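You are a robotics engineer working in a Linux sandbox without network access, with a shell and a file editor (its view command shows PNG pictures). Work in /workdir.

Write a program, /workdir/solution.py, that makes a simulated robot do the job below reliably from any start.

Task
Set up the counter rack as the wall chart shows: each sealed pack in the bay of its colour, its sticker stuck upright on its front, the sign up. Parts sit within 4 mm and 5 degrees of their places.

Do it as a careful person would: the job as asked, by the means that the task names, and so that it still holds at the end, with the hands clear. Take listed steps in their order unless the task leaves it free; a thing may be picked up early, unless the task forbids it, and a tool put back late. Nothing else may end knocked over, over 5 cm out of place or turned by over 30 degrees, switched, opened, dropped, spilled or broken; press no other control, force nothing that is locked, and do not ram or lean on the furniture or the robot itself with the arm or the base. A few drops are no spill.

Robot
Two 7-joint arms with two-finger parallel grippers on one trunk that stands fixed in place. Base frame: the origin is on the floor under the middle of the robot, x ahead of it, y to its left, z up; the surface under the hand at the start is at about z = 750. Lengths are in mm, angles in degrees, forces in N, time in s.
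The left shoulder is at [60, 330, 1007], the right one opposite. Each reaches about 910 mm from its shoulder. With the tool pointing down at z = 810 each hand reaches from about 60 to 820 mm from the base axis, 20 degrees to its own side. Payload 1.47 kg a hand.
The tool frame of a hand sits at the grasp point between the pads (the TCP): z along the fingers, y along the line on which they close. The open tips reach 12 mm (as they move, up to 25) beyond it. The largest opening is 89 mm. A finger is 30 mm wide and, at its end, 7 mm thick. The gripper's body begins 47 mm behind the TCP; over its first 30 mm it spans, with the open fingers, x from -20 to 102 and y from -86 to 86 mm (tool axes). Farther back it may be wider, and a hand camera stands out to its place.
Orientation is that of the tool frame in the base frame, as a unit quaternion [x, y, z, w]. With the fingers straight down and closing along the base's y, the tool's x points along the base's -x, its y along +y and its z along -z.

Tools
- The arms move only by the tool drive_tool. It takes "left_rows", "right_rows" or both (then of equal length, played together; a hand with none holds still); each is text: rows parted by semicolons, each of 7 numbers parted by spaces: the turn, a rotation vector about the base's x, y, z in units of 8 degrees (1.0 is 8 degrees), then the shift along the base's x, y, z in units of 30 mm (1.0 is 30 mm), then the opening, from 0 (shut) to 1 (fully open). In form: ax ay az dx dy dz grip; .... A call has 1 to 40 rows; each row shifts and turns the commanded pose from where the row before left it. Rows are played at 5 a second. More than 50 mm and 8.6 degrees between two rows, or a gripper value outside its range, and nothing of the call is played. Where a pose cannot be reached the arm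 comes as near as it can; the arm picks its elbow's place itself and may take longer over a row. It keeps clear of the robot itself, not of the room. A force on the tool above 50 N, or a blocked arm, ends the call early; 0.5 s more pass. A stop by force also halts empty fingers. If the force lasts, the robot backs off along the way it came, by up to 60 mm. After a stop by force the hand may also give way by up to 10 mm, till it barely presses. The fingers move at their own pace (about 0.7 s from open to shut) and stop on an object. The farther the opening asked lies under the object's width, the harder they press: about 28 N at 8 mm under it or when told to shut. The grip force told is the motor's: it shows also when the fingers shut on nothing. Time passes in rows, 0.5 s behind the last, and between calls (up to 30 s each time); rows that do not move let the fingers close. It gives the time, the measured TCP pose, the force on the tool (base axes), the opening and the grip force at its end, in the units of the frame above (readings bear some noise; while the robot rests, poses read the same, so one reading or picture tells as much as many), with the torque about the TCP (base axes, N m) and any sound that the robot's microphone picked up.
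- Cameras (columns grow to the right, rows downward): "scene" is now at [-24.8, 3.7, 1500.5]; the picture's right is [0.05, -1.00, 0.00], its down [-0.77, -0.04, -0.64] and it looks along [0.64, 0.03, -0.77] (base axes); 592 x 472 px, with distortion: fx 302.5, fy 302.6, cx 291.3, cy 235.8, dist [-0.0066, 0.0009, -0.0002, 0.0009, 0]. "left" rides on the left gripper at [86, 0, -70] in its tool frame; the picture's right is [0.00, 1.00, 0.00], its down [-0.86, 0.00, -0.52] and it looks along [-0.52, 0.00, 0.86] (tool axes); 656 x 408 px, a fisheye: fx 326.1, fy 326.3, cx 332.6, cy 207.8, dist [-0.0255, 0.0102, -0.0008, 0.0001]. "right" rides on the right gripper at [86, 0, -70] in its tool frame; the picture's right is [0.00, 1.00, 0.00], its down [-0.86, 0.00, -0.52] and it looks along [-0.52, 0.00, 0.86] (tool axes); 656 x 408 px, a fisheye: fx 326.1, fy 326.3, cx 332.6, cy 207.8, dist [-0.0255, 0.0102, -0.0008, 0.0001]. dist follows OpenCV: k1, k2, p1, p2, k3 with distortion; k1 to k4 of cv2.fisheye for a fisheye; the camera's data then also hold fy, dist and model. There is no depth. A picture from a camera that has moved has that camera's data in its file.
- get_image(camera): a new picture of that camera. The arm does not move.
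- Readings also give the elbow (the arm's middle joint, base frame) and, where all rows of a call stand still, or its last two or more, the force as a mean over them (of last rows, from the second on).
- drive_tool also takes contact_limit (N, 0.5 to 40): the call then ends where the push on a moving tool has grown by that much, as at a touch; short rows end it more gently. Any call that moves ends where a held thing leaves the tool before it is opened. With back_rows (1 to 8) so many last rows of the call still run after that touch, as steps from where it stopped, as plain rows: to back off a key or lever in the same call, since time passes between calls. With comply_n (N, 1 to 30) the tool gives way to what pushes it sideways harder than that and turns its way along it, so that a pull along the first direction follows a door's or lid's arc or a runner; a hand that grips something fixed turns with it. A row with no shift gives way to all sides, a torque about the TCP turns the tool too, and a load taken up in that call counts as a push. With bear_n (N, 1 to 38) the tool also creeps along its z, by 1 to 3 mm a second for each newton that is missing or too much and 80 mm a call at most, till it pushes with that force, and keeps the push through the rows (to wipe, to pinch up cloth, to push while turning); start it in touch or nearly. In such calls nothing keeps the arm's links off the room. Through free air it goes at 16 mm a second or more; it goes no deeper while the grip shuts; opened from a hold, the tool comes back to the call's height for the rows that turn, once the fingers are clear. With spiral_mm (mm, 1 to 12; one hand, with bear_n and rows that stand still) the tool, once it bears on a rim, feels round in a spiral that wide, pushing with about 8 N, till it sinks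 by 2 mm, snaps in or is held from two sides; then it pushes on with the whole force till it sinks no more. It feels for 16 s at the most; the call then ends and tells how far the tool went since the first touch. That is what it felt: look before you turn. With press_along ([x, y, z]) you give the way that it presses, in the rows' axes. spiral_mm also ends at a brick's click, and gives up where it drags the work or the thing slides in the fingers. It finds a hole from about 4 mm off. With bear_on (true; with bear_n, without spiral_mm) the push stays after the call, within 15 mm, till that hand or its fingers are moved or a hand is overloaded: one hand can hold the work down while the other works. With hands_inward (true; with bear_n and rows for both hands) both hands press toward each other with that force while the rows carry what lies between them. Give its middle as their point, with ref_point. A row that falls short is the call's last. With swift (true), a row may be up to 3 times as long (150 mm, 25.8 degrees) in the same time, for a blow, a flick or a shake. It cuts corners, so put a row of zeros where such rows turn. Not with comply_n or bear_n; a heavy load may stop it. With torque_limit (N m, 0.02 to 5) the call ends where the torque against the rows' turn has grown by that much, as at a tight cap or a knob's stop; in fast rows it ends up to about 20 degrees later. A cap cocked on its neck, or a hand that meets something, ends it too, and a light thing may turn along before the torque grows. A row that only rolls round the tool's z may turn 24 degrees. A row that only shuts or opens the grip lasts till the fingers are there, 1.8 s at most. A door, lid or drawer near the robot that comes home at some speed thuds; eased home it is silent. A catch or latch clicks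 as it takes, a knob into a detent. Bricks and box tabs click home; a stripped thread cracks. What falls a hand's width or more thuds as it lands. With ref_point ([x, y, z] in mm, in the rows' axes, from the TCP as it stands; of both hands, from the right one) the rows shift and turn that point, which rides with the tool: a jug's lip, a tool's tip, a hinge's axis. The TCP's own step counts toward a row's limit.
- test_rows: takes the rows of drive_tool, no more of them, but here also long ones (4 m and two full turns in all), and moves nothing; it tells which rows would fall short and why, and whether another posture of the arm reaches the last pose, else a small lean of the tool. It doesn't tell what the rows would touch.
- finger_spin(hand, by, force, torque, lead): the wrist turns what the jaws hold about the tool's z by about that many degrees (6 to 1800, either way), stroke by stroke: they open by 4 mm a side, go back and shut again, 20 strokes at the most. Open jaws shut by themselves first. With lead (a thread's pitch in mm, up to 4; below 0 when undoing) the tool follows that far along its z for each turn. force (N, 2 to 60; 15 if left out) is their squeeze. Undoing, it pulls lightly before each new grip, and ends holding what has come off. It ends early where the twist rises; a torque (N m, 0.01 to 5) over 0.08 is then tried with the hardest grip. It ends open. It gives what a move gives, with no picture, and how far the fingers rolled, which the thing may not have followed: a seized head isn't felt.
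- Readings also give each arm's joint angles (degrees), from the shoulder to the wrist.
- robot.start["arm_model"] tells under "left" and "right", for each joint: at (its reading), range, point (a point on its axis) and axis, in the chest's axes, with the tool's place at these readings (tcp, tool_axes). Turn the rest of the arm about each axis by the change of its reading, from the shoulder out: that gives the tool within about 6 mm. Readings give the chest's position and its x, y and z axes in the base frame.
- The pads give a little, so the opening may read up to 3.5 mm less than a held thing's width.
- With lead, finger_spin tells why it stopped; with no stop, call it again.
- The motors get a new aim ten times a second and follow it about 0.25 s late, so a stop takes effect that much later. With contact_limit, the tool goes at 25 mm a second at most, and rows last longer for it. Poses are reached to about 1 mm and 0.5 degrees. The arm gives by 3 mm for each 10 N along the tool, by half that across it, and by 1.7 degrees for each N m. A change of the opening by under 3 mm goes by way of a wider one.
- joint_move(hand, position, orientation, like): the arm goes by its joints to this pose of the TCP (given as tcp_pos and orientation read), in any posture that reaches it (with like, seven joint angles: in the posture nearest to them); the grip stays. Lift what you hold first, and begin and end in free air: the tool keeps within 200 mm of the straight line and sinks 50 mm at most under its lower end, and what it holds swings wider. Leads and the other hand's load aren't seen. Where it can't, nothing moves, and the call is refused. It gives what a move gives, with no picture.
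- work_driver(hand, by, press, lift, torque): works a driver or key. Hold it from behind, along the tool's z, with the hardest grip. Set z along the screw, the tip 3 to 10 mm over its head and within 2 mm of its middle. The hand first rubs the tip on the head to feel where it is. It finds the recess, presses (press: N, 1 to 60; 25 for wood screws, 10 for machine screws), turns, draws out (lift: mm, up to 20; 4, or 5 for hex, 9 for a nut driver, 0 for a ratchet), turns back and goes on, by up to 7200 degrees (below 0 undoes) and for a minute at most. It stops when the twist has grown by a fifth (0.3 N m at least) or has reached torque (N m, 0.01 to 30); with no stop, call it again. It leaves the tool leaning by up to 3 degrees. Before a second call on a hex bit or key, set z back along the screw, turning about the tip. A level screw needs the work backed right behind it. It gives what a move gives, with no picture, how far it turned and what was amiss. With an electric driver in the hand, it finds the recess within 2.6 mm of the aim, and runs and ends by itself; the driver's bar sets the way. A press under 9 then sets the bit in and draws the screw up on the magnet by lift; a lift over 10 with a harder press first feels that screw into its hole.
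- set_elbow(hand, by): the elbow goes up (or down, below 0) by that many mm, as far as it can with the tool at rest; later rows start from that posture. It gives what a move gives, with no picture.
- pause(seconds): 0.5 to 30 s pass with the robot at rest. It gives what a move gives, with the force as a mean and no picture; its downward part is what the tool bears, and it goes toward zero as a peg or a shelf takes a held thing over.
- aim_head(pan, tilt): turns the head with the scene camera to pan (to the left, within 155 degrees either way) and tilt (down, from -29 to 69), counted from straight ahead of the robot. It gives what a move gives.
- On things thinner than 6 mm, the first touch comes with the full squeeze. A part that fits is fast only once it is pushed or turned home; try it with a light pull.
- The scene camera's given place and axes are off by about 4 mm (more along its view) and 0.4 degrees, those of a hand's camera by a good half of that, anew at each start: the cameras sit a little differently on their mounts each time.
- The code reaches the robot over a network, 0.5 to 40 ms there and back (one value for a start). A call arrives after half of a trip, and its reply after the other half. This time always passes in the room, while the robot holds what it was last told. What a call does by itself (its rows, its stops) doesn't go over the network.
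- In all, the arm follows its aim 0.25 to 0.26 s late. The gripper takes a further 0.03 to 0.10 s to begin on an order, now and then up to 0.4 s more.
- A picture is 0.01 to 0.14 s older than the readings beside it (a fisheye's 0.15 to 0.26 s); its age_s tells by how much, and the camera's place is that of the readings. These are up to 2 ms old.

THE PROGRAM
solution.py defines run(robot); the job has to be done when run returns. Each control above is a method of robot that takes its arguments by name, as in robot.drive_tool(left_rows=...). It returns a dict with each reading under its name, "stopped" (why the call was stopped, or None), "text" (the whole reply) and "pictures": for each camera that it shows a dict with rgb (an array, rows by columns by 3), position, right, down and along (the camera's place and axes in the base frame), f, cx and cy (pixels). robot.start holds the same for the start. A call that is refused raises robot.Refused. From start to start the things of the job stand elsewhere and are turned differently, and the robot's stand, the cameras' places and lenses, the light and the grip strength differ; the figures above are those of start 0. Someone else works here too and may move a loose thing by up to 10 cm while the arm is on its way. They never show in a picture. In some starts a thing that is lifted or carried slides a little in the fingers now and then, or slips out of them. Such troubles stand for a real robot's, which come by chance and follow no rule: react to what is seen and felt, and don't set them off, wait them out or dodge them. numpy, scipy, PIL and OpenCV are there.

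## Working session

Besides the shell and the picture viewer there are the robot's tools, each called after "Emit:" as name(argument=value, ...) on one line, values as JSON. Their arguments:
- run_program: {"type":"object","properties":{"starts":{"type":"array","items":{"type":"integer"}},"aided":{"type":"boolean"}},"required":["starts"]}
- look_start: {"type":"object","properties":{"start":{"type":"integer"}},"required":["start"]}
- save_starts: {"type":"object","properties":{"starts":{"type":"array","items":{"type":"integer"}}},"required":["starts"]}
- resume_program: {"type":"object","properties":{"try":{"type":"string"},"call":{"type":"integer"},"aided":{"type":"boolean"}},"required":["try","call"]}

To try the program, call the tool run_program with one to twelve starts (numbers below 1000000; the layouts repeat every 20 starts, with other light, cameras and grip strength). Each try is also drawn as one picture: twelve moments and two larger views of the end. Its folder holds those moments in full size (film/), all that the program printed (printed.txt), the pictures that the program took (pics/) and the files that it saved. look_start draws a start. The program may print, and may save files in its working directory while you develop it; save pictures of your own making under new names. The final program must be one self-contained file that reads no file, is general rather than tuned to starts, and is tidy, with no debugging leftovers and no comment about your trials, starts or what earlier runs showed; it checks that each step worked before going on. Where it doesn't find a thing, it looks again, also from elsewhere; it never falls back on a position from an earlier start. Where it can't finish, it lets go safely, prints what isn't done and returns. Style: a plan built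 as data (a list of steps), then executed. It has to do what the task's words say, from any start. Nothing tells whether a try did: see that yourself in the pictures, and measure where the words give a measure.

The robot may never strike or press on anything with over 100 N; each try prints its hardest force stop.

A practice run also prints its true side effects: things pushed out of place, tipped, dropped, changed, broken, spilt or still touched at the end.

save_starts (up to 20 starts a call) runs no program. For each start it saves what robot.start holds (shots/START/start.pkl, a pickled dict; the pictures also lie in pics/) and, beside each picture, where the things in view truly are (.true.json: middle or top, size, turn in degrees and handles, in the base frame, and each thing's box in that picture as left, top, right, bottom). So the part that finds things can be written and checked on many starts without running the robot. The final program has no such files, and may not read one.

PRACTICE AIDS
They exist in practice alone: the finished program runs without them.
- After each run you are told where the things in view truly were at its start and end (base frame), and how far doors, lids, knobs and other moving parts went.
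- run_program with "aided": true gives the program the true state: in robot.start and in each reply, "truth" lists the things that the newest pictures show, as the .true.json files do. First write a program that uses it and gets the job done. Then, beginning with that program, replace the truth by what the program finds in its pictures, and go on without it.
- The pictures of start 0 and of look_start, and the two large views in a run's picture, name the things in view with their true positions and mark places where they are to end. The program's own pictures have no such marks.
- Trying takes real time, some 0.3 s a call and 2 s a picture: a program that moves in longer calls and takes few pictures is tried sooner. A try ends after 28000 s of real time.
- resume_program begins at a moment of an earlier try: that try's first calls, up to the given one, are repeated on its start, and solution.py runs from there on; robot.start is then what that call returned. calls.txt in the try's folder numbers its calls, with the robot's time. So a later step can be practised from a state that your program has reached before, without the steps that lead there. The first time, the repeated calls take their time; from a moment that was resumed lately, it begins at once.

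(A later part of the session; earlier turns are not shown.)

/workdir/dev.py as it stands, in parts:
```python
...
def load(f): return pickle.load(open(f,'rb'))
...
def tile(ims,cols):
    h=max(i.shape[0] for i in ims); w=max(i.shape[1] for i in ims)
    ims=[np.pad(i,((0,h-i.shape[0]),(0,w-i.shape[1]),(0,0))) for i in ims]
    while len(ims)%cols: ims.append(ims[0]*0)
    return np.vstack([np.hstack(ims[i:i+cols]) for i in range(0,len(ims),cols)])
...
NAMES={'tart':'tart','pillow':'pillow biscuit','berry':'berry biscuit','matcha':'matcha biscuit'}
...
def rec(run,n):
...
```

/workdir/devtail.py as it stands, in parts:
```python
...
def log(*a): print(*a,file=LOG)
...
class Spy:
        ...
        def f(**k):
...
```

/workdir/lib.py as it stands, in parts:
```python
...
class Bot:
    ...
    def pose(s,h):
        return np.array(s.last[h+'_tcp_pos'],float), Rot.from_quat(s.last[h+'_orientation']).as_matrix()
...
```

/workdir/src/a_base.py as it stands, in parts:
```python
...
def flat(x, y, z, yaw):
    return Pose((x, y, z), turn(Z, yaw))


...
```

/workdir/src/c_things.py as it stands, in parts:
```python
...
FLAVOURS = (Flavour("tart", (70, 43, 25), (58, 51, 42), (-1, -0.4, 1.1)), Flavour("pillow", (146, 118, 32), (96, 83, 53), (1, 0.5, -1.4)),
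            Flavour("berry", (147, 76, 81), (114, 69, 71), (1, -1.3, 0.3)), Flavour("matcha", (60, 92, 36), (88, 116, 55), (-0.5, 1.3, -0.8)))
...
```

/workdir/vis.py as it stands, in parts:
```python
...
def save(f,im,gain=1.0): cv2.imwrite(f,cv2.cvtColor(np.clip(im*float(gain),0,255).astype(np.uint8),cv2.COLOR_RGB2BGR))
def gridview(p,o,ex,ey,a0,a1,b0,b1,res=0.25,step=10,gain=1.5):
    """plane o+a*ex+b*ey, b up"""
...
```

Emit:
run_program(starts=[1,3,4,7,10,14,16,18], aided=true)

```text
start 1: the program ran to its end; ended at 1106 s after 546 calls; force stops 0; side effects: none; picture: runs/041_start1/film.png
truly, at the start (base frame, mm): counter rack middle [515.0, 51.0, 796.0], turned -87.0 degrees; sealed tart pack middle [461.0, 412.0, 763.0], turned -175.0 degrees; tart sticker middle [477.0, -229.0, 805.0], turned -82.0 degrees; sealed pillow biscuit pack middle [357.0, 243.0, 763.0], turned -175.0 degrees; pillow biscuit sticker middle [491.0, -328.0, 805.0], turned -82.0 degrees; sealed berry biscuit pack middle [364.0, 408.0, 763.0], turned 20.0 degrees; berry biscuit sticker middle [470.0, -179.0, 805.0], turned -82.0 degrees; sealed matcha biscuit pack middle [548.0, 329.0, 763.0], turned 177.0 degrees; matcha biscuit sticker middle [484.0, -278.0, 805.0], turned -82.0 degrees; sign post middle [369.0, 18.0, 757.0], turned -132.0 degrees; sign post middle [409.0, 81.0, 757.0], turned -135.0 degrees; shop sign middle [374.0, -226.0, 776.0], turned -85.0 degrees; sticker stand middle [481.0, -253.0, 780.0], turned -82.0 degrees; mix label middle [635.0, -180.0, 750.0], turned -78.0 degrees; backing paper middle [635.0, -180.0, 750.0], turned -78.0 degrees; tart label middle [685.0, -165.0, 750.0], turned -98.0 degrees
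truly, at the end (base frame, mm): counter rack middle [515.0, 51.0, 796.0], turned -87.0 degrees; sealed tart pack middle [449.0, 373.0, 763.0], turned 165.0 degrees; tart sticker middle [477.0, -229.0, 805.0], turned -82.0 degrees; sealed pillow biscuit pack middle [509.0, 91.0, 824.0], turned -87.0 degrees; pillow biscuit sticker middle [491.0, -328.0, 805.0], turned -82.0 degrees; sealed berry biscuit pack middle [388.0, 329.0, 778.0], turned -117.0 degrees; berry biscuit sticker middle [470.0, -179.0, 805.0], turned -82.0 degrees; sealed matcha biscuit pack middle [516.0, 280.0, 763.0], turned 111.0 degrees; matcha biscuit sticker middle [484.0, -278.0, 805.0], turned -82.0 degrees; sign post middle [369.0, 18.0, 757.0], turned -132.0 degrees; sign post middle [409.0, 81.0, 757.0], turned -135.0 degrees; shop sign middle [374.0, -226.0, 776.0], turned -85.0 degrees; blue marker pen middle [647.0, -688.0, 822.0], turned -57.0 degrees; batch card middle [120.0, 878.0, 871.0], turned -4.0 degrees; mesh pen holder middle [620.0, -716.0, 796.0], turned -86.0 degrees
truly, parts that move: kitchen scale tare button slides from 0 (shut) to 2 (open) mm: -0 at the start, -0 to -0 on the way, -0 at the end

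start 3: the program ran to its end; ended at 909 s after 391 calls; force stops 0; side effects: none; picture: runs/041_start3/film.png
truly, at the start (base frame, mm): counter rack middle [534.0, 38.0, 796.0], turned -89.0 degrees; sealed tart pack middle [469.0, 369.0, 763.0], turned -176.0 degrees; tart sticker middle [500.0, -260.0, 805.0], turned -108.0 degrees; sealed pillow biscuit pack middle [371.0, 193.0, 763.0], turned 60.0 degrees; pillow biscuit sticker middle [469.0, -355.0, 805.0], turned -108.0 degrees; sealed berry biscuit pack middle [355.0, 370.0, 763.0], turned 12.0 degrees; berry biscuit sticker middle [515.0, -213.0, 805.0], turned -108.0 degrees; sealed matcha biscuit pack middle [548.0, 303.0, 763.0], turned 178.0 degrees; matcha biscuit sticker middle [484.0, -308.0, 805.0], turned -108.0 degrees; sign post middle [344.0, -41.0, 757.0], turned -116.0 degrees; sign post middle [414.0, -13.0, 757.0], turned -122.0 degrees; shop sign middle [389.0, -290.0, 776.0], turned -97.0 degrees; sticker stand middle [492.0, -284.0, 780.0], turned -108.0 degrees; weighing bowl middle [670.0, 320.0, 784.0], turned -90.0 degrees; tongs middle [650.0, -25.0, 765.0], turned -84.0 degrees; mix label middle [635.0, -230.0, 750.0], turned -78.0 degrees
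truly, at the end (base frame, mm): counter rack middle [534.0, 38.0, 796.0], turned -89.0 degrees; sealed tart pack middle [469.0, 369.0, 763.0], turned -176.0 degrees; tart sticker middle [500.0, -260.0, 805.0], turned -108.0 degrees; sealed pillow biscuit pack middle [444.0, 129.0, 778.0], turned -104.0 degrees; pillow biscuit sticker middle [469.0, -355.0, 805.0], turned -108.0 degrees; sealed berry biscuit pack middle [410.0, 194.0, 763.0], turned -8.0 degrees; berry biscuit sticker middle [515.0, -213.0, 805.0], turned -108.0 degrees; sealed matcha biscuit pack middle [548.0, 303.0, 763.0], turned 178.0 degrees; matcha biscuit sticker middle [484.0, -308.0, 805.0], turned -108.0 degrees; sign post middle [344.0, -41.0, 757.0], turned -116.0 degrees; sign post middle [414.0, -13.0, 757.0], turned -122.0 degrees; shop sign middle [389.0, -290.0, 776.0], turned -97.0 degrees; blue marker pen middle [647.0, -738.0, 822.0], turned -57.0 degrees; sticker stand middle [492.0, -284.0, 780.0], turned -108.0 degrees

start 4: the program ran to its end; ended at 1769 s after 879 calls; force stops 0; side effects: show post0 on the floor; picture: runs/041_start4/film.png
truly, at the start (base frame, mm): counter rack middle [676.0, 18.0, 796.0], turned -89.0 degrees; sealed tart pack middle [613.0, 355.0, 763.0], turned -180.0 degrees; tart sticker middle [699.0, -254.0, 805.0], turned -88.0 degrees; sealed pillow biscuit pack middle [538.0, 181.0, 763.0], turned -153.0 degrees; pillow biscuit sticker middle [703.0, -354.0, 805.0], turned -88.0 degrees; sealed berry biscuit pack middle [539.0, 370.0, 763.0], turned -180.0 degrees; berry biscuit sticker middle [698.0, -205.0, 805.0], turned -88.0 degrees; sealed matcha biscuit pack middle [693.0, 311.0, 763.0], turned -8.0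 degrees; matcha biscuit sticker middle [701.0, -304.0, 805.0], turned -88.0 degrees; sign post middle [504.0, 12.0, 757.0], turned -120.0 degrees; sign post middle [566.0, 14.0, 757.0], turned -130.0 degrees; shop sign middle [627.0, -302.0, 776.0], turned -89.0 degrees
truly, at the end (base frame, mm): counter rack middle [676.0, 18.0, 796.0], turned -89.0 degrees; sealed tart pack middle [670.0, 139.0, 824.0], turned -89.0 degrees; tart sticker middle [699.0, -254.0, 805.0], turned -88.0 degrees; sealed pillow biscuit pack middle [671.0, 58.0, 824.0], turned -89.0 degrees; pillow biscuit sticker middle [703.0, -354.0, 805.0], turned -88.0 degrees; sealed berry biscuit pack middle [673.0, -22.0, 824.0], turned -89.0 degrees; berry biscuit sticker middle [698.0, -205.0, 805.0], turned -88.0 degrees; sealed matcha biscuit pack middle [674.0, -102.0, 824.0], turned 91.0 degrees; matcha biscuit sticker middle [701.0, -304.0, 805.0], turned -88.0 degrees; sign post middle [238.0, 52.0, 7.0], turned -81.0 degrees; sign post middle [719.0, 139.0, 847.0], turned 91.0 degrees; shop sign middle [627.0, -302.0, 776.0], turned -89.0 degrees

start 7: the program ran to its end; ended at 907 s after 467 calls; force stops 0; side effects: none; picture: runs/041_start7/film.png
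truly, at the start (base frame, mm): counter rack middle [628.0, -66.0, 796.0], turned -92.0 degrees; sealed tart pack middle [539.0, 254.0, 763.0], turned 174.0 degrees; tart sticker middle [668.0, -371.0, 805.0], turned -90.0 degrees; sealed pillow biscuit pack middle [482.0, 109.0, 763.0], turned 125.0 degrees; pillow biscuit sticker middle [668.0, -471.0, 805.0], turned -90.0 degrees; sealed berry biscuit pack middle [451.0, 254.0, 763.0], turned -178.0 degrees; berry biscuit sticker middle [669.0, -321.0, 805.0], turned -90.0 degrees; sealed matcha biscuit pack middle [647.0, 232.0, 763.0], turned 180.0 degrees; matcha biscuit sticker middle [668.0, -421.0, 805.0], turned -90.0 degrees; sign post middle [458.0, -147.0, 757.0], turned -132.0 degrees; sign post middle [517.0, -62.0, 757.0], turned -123.0 degrees; shop sign middle [539.0, -393.0, 776.0], turned -84.0 degrees; sticker stand middle [668.0, -396.0, 780.0], turned -90.0 degrees; mix label middle [735.0, -330.0, 750.0], turned -78.0 degrees
truly, at the end (base frame, mm): counter rack middle [628.0, -66.0, 796.0], turned -92.0 degrees; sealed tart pack middle [545.0, 250.0, 763.0], turned 178.0 degrees; tart sticker middle [668.0, -371.0, 805.0], turned -90.0 degrees; sealed pillow biscuit pack middle [626.0, -26.0, 824.0], turned 88.0 degrees; pillow biscuit sticker middle [668.0, -471.0, 805.0], turned -90.0 degrees; sealed berry biscuit pack middle [623.0, -106.0, 824.0], turned -92.0 degrees; berry biscuit sticker middle [669.0, -321.0, 805.0], turned -90.0 degrees; sealed matcha biscuit pack middle [601.0, 232.0, 763.0], turned 178.0 degrees; matcha biscuit sticker middle [668.0, -421.0, 805.0], turned -90.0 degrees; sign post middle [458.0, -147.0, 757.0], turned -132.0 degrees; sign post middle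 [517.0, -68.0, 757.0], turned 9.0 degrees; shop sign middle [539.0, -393.0, 776.0], turned -84.0 degrees

start 10: the program ran to its end; ended at 1962 s after 998 calls; force stops 0; side effects: none; picture: runs/041_start10/film.png
truly, at the start (base frame, mm): counter rack middle [632.0, 70.0, 796.0], turned -88.0 degrees; sealed tart pack middle [570.0, 402.0, 763.0], turned 179.0 degrees; tart sticker middle [649.0, -211.0, 805.0], turned -88.0 degrees; sealed pillow biscuit pack middle [489.0, 257.0, 763.0], turned -127.0 degrees; pillow biscuit sticker middle [653.0, -311.0, 805.0], turned -88.0 degrees; sealed berry biscuit pack middle [487.0, 420.0, 763.0], turned 180.0 degrees; berry biscuit sticker middle [647.0, -161.0, 805.0], turned -88.0 degrees; sealed matcha biscuit pack middle [645.0, 333.0, 763.0], turned -178.0 degrees; matcha biscuit sticker middle [651.0, -261.0, 805.0], turned -88.0 degrees; sign post middle [454.0, 29.0, 757.0], turned -145.0 degrees; sign post middle [518.0, 8.0, 757.0], turned -129.0 degrees; shop sign middle [512.0, -239.0, 776.0], turned -69.0 degrees; weighing bowl middle [770.0, 370.0, 784.0], turned -90.0 degrees
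truly, at the end (base frame, mm): counter rack middle [632.0, 70.0, 796.0], turned -88.0 degrees; sealed tart pack middle [624.0, 189.0, 824.0], turned -88.0 degrees; tart sticker middle [652.0, -211.0, 805.0], turned -88.0 degrees; sealed pillow biscuit pack middle [626.0, 108.0, 824.0], turned -88.0 degrees; pillow biscuit sticker middle [653.0, -311.0, 805.0], turned -88.0 degrees; sealed berry biscuit pack middle [629.0, 30.0, 824.0], turned -88.0 degrees; berry biscuit sticker middle [647.0, -161.0, 805.0], turned -88.0 degrees; sealed matcha biscuit pack middle [632.0, -51.0, 824.0], turned 92.0 degrees; matcha biscuit sticker middle [654.0, -261.0, 801.0], turned -88.0 degrees; sign post middle [672.0, 191.0, 847.0], turned -178.0 degrees; sign post middle [681.0, -49.0, 847.0], turned 2.0 degrees; shop sign middle [562.0, -170.0, 809.0], turned -39.0 degrees

start 14: the program ran to its end; ended at 2085 s after 1122 calls; force stops 0; side effects: none; picture: runs/041_start14/film.png
truly, at the start (base frame, mm): counter rack middle [527.0, -38.0, 796.0], turned -93.0 degrees; sealed tart pack middle [457.0, 295.0, 763.0], turned -179.0 degrees; tart sticker middle [561.0, -314.0, 805.0], turned -100.0 degrees; sealed pillow biscuit pack middle [386.0, 138.0, 763.0], turned -175.0 degrees; pillow biscuit sticker middle [543.0, -413.0, 805.0], turned -100.0 degrees; sealed berry biscuit pack middle [358.0, 306.0, 763.0], turned 19.0 degrees; berry biscuit sticker middle [570.0, -265.0, 805.0], turned -100.0 degrees; sealed matcha biscuit pack middle [544.0, 258.0, 763.0], turned -179.0 degrees; matcha biscuit sticker middle [552.0, -363.0, 805.0], turned -100.0 degrees; sign post middle [343.0, -26.0, 757.0], turned -128.0 degrees; sign post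 middle [428.0, -34.0, 757.0], turned -125.0 degrees; shop sign middle [378.0, -326.0, 776.0], turned 107.0 degrees; sticker stand middle [557.0, -339.0, 780.0], turned -100.0 degrees
truly, at the end (base frame, mm): counter rack middle [527.0, -38.0, 796.0], turned -93.0 degrees; sealed tart pack middle [530.0, 82.0, 824.0], turned -93.0 degrees; tart sticker middle [561.0, -314.0, 805.0], turned -100.0 degrees; sealed pillow biscuit pack middle [525.0, 1.0, 824.0], turned -93.0 degrees; pillow biscuit sticker middle [543.0, -413.0, 805.0], turned -100.0 degrees; sealed berry biscuit pack middle [521.0, -79.0, 824.0], turned 87.0 degrees; berry biscuit sticker middle [570.0, -265.0, 805.0], turned -100.0 degrees; sealed matcha biscuit pack middle [517.0, -158.0, 824.0], turned -93.0 degrees; matcha biscuit sticker middle [552.0, -363.0, 805.0], turned -100.0 degrees; sign post middle [578.0, 79.0, 847.0], turned 177.0 degrees; sign post middle [565.0, -161.0, 847.0], turned -3.0 degrees; shop sign middle [399.0, -250.0, 762.0], turned 145.0 degrees; sticker stand middle [557.0, -339.0, 780.0], turned -100.0 degrees

start 16: the program ran to its end; ended at 1352 s after 673 calls; force stops 0; side effects: show post1 on the floor; picture: runs/041_start16/film.png
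truly, at the start (base frame, mm): counter rack middle [601.0, -17.0, 796.0], turned -92.0 degrees; sealed tart pack middle [555.0, 243.0, 763.0], turned 168.0 degrees; tart sticker middle [578.0, -341.0, 805.0], turned -73.0 degrees; sealed pillow biscuit pack middle [463.0, 126.0, 763.0], turned -170.0 degrees; pillow biscuit sticker middle [608.0, -436.0, 805.0], turned -73.0 degrees; sealed berry biscuit pack middle [458.0, 309.0, 763.0], turned -170.0 degrees; berry biscuit sticker middle [563.0, -293.0, 805.0], turned -73.0 degrees; sealed matcha biscuit pack middle [649.0, 279.0, 763.0], turned -180.0 degrees; matcha biscuit sticker middle [593.0, -388.0, 805.0], turned -73.0 degrees; sign post middle [448.0, -36.0, 757.0], turned -120.0 degrees; sign post middle [506.0, -45.0, 757.0], turned -123.0 degrees; shop sign middle [447.0, -271.0, 776.0], turned -85.0 degrees; sticker stand middle [586.0, -364.0, 780.0], turned -73.0 degrees; weighing bowl middle [770.0, 270.0, 784.0], turned -90.0 degrees; tongs middle [750.0, -75.0, 765.0], turned -84.0 degrees
truly, at the end (base frame, mm): counter rack middle [601.0, -17.0, 796.0], turned -92.0 degrees; sealed tart pack middle [602.0, 104.0, 824.0], turned -92.0 degrees; tart sticker middle [578.0, -341.0, 805.0], turned -73.0 degrees; sealed pillow biscuit pack middle [599.0, 24.0, 824.0], turned -92.0 degrees; pillow biscuit sticker middle [608.0, -436.0, 805.0], turned -73.0 degrees; sealed berry biscuit pack middle [596.0, -56.0, 824.0], turned -92.0 degrees; berry biscuit sticker middle [563.0, -293.0, 805.0], turned -73.0 degrees; sealed matcha biscuit pack middle [593.0, -136.0, 824.0], turned -92.0 degrees; matcha biscuit sticker middle [593.0, -388.0, 805.0], turned -73.0 degrees; sign post middle [155.0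, 34.0, 53.0], turned -175.0 degrees; sign post middle [280.0, 141.0, 7.0], turned 8.0 degrees; shop sign middle [447.0, -271.0, 776.0], turned -85.0 degrees; sticker stand middle [586.0, -364.0, 780.0], turned -73.0 degrees

start 18: the program ran to its end; ended at 775 s after 413 calls; force stops 0; side effects: none; picture: runs/041_start18/film.png
truly, at the start (base frame, mm): counter rack middle [677.0, 69.0, 796.0], turned -90.0 degrees; sealed tart pack middle [609.0, 400.0, 763.0], turned -12.0 degrees; tart sticker middle [697.0, -196.0, 805.0], turned -97.0 degrees; sealed pillow biscuit pack middle [518.0, 258.0, 763.0], turned 173.0 degrees; pillow biscuit sticker middle [685.0, -296.0, 805.0], turned -97.0 degrees; sealed berry biscuit pack middle [505.0, 399.0, 763.0], turned 170.0 degrees; berry biscuit sticker middle [704.0, -147.0, 805.0], turned -97.0 degrees; sealed matcha biscuit pack middle [698.0, 353.0, 763.0], turned 178.0 degrees; matcha biscuit sticker middle [691.0, -246.0, 805.0], turned -97.0 degrees; sign post middle [496.0, 72.0, 757.0], turned -116.0 degrees; sign post middle [547.0, 60.0, 757.0], turned -125.0 degrees; shop sign middle [543.0, -177.0, 776.0], turned -73.0 degrees; sticker stand middle [694.0, -221.0, 780.0], turned -97.0 degrees
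truly, at the end (base frame, mm): counter rack middle [677.0, 69.0, 796.0], turned -90.0 degrees; sealed tart pack middle [603.0, 341.0, 763.0], turned 5.0 degrees; tart sticker middle [697.0, -196.0, 805.0], turned -97.0 degrees; sealed pillow biscuit pack middle [673.0, 110.0, 824.0], turned -90.0 degrees; pillow biscuit sticker middle [685.0, -296.0, 805.0], turned -97.0 degrees; sealed berry biscuit pack middle [674.0, 30.0, 824.0], turned -90.0 degrees; berry biscuit sticker middle [704.0, -147.0, 805.0], turned -97.0 degrees; sealed matcha biscuit pack middle [659.0, 354.0, 763.0], turned -175.0 degrees; matcha biscuit sticker middle [691.0, -246.0, 805.0], turned -97.0 degrees; sign post middle [496.0, 72.0, 757.0], turned -116.0 degrees; sign post middle [547.0, 57.0, 757.0], turned -89.0 degrees; shop sign middle [543.0, -177.0, 776.0], turned -73.0 degrees; batch card middle [270.0, 878.0, 871.0], turned -4.0 degrees
```

```bash
cd /workdir; cat > tmp/d3.py <<'E'
exec(open('dev.py').read())
import re,collections
C=collections.Counter()
for d in sorted(sum([glob.glob(f'/workdir/runs/{r}*') for r in sys.argv[1:]],[])):
    L=open(d+'/log.txt').read().split('\n'); last=None; name=None
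    for i,l in enumerate(L):
        if ' pic ' in l: last=int(l.split()[0][1:])
        m=re.match(r'E DROP (.*?) (\d+) \[(.*)\]',l)
        if m:
            name=m[1]; nm={'post':'sign post','sign':'shop sign'}.get(name) or 'sealed %s pack'%NAMES[name.split()[0]]
            after={}; ns=[int(x.split()[0][1:]) for x in L[i:] if ' pic ' in x][:3]
            for n in ns:
                for t in load(d+'/%03d.pkl'%n)[1] or []:
                    if t['name']==nm and t['centre'][2]!=847: after[tuple(np.round(t['centre'],-1))]=t
            ok=after and all(t['centre'][2] in(757,763,776) and t['tilt']==(90 if name=='post' else 0) for t in after.values())
            C[name.split()[-1],bool(ok)]+=1
            if not ok: print(d[-12:],name,m[2],m[3],ns,' '.join('%s y%d t%d'%(np.int_(t['centre']),t['yaw'],t['tilt']) for t in after.values()))
    print('   ',d[-8:],[l[5:90] for l in L if l.startswith('E >>') and ': ' in l and 'dropped' not in l and 'Not done' not in l][:3])
print(C)
E
./py tmp/d3.py 041 | cut -c1-260
```

```text
s/041_start1 berry pack 13 421. 260. 838. [107, 111, 114] [399 326 778] y-153 t90
s/041_start1 tart pack 14 469. 331. 836. [181, 185, 188] [474 346 798] y121 t10
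    1_start1 ["seat the second pack: the fingers didn't get round the tart pack", "seat the second pack: the berry pack isn't where it was", "seat the second pack: the berry pack isn't where it was"]
/041_start10 berry pack 10 460. 291. 820. [79, 83, 86] [484 336 770] y131 t8
/041_start10 sign 13  575. -147.  869. [657, 662, 666] [ 562 -170  809] y-39 t19
    _start10 ["seat the first pack: the fingers didn't get round the berry pack", "seat the last pack: the left hand didn't arrive (stopped in row 12 (left hand): the h", "put up the sign: the part isn't to be seen"]
/041_start14 berry pack 14 423. 150. 840. [56, 61, 65] [473 177 764] y118 t179
/041_start14 pillow pack 16 404.  93. 833. [167, 172, 176] [378 100 764] y127 t1
/041_start14 pillow pack 14 416.  64. 851. [193, 197, 200] [401  60 771] y116 t19
/041_start14 sign 16  455. -233.  920. [687, 693, 698] [ 399 -253  762] y145 t90
    _start14 ["seat the third pack: the pillow pack can't be approached", "put up the sign: the sign isn't where it was", "put up the sign: the fingers didn't get round the sign"]
/041_start16 post 11 484.  21. 868. [373, 377, 380] [155  34  53] y-175 t90 [502 -46 757] y-102 t90
/041_start16 post 10 513. -20. 877. [433, 437, 440] [155  34  53] y-175 t90 [494 -15 757] y-80 t90
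/041_start16 post 14 531.  -1. 914. [483, 487, 490] [155  34  53] y-175 t90 [280 141   7] y8 t90
    _start16 ["stand the left post: the part isn't to be seen", "stand the left post: the part isn't to be seen", "stand the left post: the part isn't to be seen"]
/041_start18 berry pack 15 553. 282. 830. [31, 35, 38] [554 335 775] y58 t33
/041_start18 tart pack 13 646. 308. 867. [132, 136, 139] [641 343 775] y-3 t31
    _start18 ["seat the third pack: the fingers didn't get round the matcha pack", "seat the third pack: the fingers didn't get round the matcha pack", "seat the third pack: the fingers didn't get round the matcha pack"]
s/041_start3 berry pack 15 442. 167. 844. [55, 60, 64] [445 203 776] y4 t39
s/041_start3 pillow pack 13 461. 134. 864. [105, 110, 114] [445 130 778] y-101 t90
    1_start3 ["seat the first pack: the fingers didn't get round the berry pack", "seat the first pack: the fingers didn't get round the berry pack", "seat the first pack: the fingers didn't get round the berry pack"]
s/041_start4 tart pack 11 629. 316. 831. [114, 118, 121] [623 350 770] y148 t8
s/041_start4 matcha pack 14 653. 193. 906. [370, 374, 377] [593 254 763] y101 t180
s/041_start4 post 14 571.  66. 859. [416, 420, 423] [238  52   7] y-81 t90 [566  14 757] y4 t90
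s/041_start4 post 12 607.  35. 908. [442, 447, 451] [238  52   7] y-81 t90 [556  40 757] y163 t90
s/041_start4 post 12 583.  65. 871. [469, 474, 477] [238  52   7] y-81 t90 [569  41 757] y-18 t90
s/041_start4 post 15 608.  79. 903. [520, 524, 527] [238  52   7] y-81 t90 [521  51 757] y90 t90
    1_start4 ["seat the first pack: the fingers didn't get round the pillow pack", 'stand the right post: there is no way to grasp the post', 'stand the right post: there is no way to grasp the post']
s/041_start7 berry pack 14 499. 137. 833. [56, 61, 65] [490 183 775] y86 t34
s/041_start7 pillow pack 13 549.  65. 856. [135, 140, 143] [501  79 763] y177 t180
s/041_start7 tart pack 10 562. 227. 826. [182, 186, 189] [565 240 770] y145 t8
    1_start7 ["seat the second pack: the left hand didn't arrive (out of reach)", "seat the third pack: the fingers didn't get round the matcha pack", "seat the third pack: the fingers didn't get round the matcha pack"]
Counter({('pack', True): 36, ('pack', False): 15, ('post', True): 13, ('post', False): 7, ('sign', False): 2})
```

```bash
cd /workdir; cat > tmp/odd.py <<'E'
__name__='x'; exec(open('tmp/v1.py').read())
ODD=[('041_start1','berry',(107,111,114)),('041_start1','tart',(181,185,188)),('041_start10','berry',(79,83,86)),('041_start14','pillow',(193,197,200)),
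('041_start18','berry',(31,35,38)),('041_start18','tart',(132,136,139)),('041_start3','berry',(55,60,64)),('041_start3','pillow',(105,110,114)),('041_start4','tart',(114,118,121)),
('041_start7','berry',(56,61,65)),('041_start7','tart',(182,186,189)),('039_start123','berry',(46,50,54))]
FL={f.name:f for f in FLAVOURS}
def get(run,name,ns):
    V=[rec(run,n) for n in ns]; t=[v.T['sealed %s pack'%NAMES[name]][0] for v in V if 'sealed %s pack'%NAMES[name] in v.T][-1]
    return V,t
if len(sys.argv)>1:
    ims=[]
    for run,name,ns in ODD:
        V,t=get(run,name,ns); v=min(V,key=lambda v:np.linalg.norm((v.pose.p-t['centre'])[:2]))
        ims.append(gridview(v,flat(*t['centre'][:2],775,-90),-100,100,-100,100,res=0.65,step=500,gain=1.4,label='%s %s t%d'%(run[9:],name,t['tilt'])))
    save('tmp/o.png',tile(ims,4))
E
./py tmp/odd.py 1
```

```text
Traceback (most recent call last):
  File "/workdir/tmp/odd.py", line 12, in <module>
    V,t=get(run,name,ns); v=min(V,key=lambda v:np.linalg.norm((v.pose.p-t['centre'])[:2]))
        ~~~^^^^^^^^^^^^^
  File "/workdir/tmp/odd.py", line 7, in get
    V=[rec(run,n) for n in ns]; t=[v.T['sealed %s pack'%NAMES[name]][0] for v in V if 'sealed %s pack'%NAMES[name] in v.T][-1]
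       ~~~^^^^^^^
  File "<string>", line 80, in rec
  File "<string>", line 4, in load
FileNotFoundError: [Errno 2] No such file or directory: '/workdir/runs/039_start123/054.pkl'
```

View /workdir/tmp/o.png

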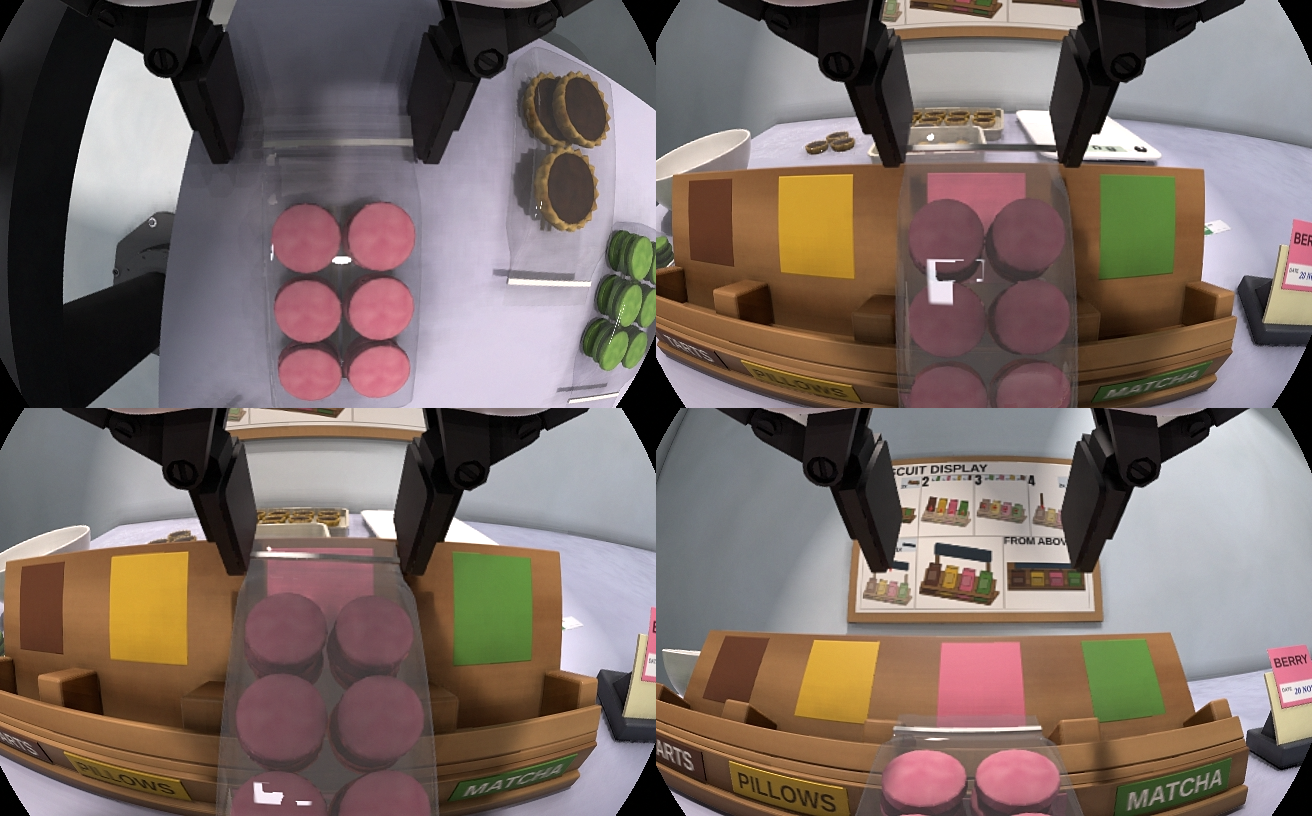

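```bash
cd /workdir; grep "pic . carry_out/survey" runs/039_start123/log.txt | head -3; N=$(grep "pic . carry_out/survey" runs/039_start123/log.txt | head -3 | sed 's/ *#\([0-9]*\).*/\1/' | paste -sd,); sed -i "s/(46,50,54)/($N)/" tmp/odd.py; ./py tmp/odd.py 1
```

```text
  #4 pic r carry_out/survey/look
  #9 pic l carry_out/survey/look
  #13 pic l carry_out/survey/look
```

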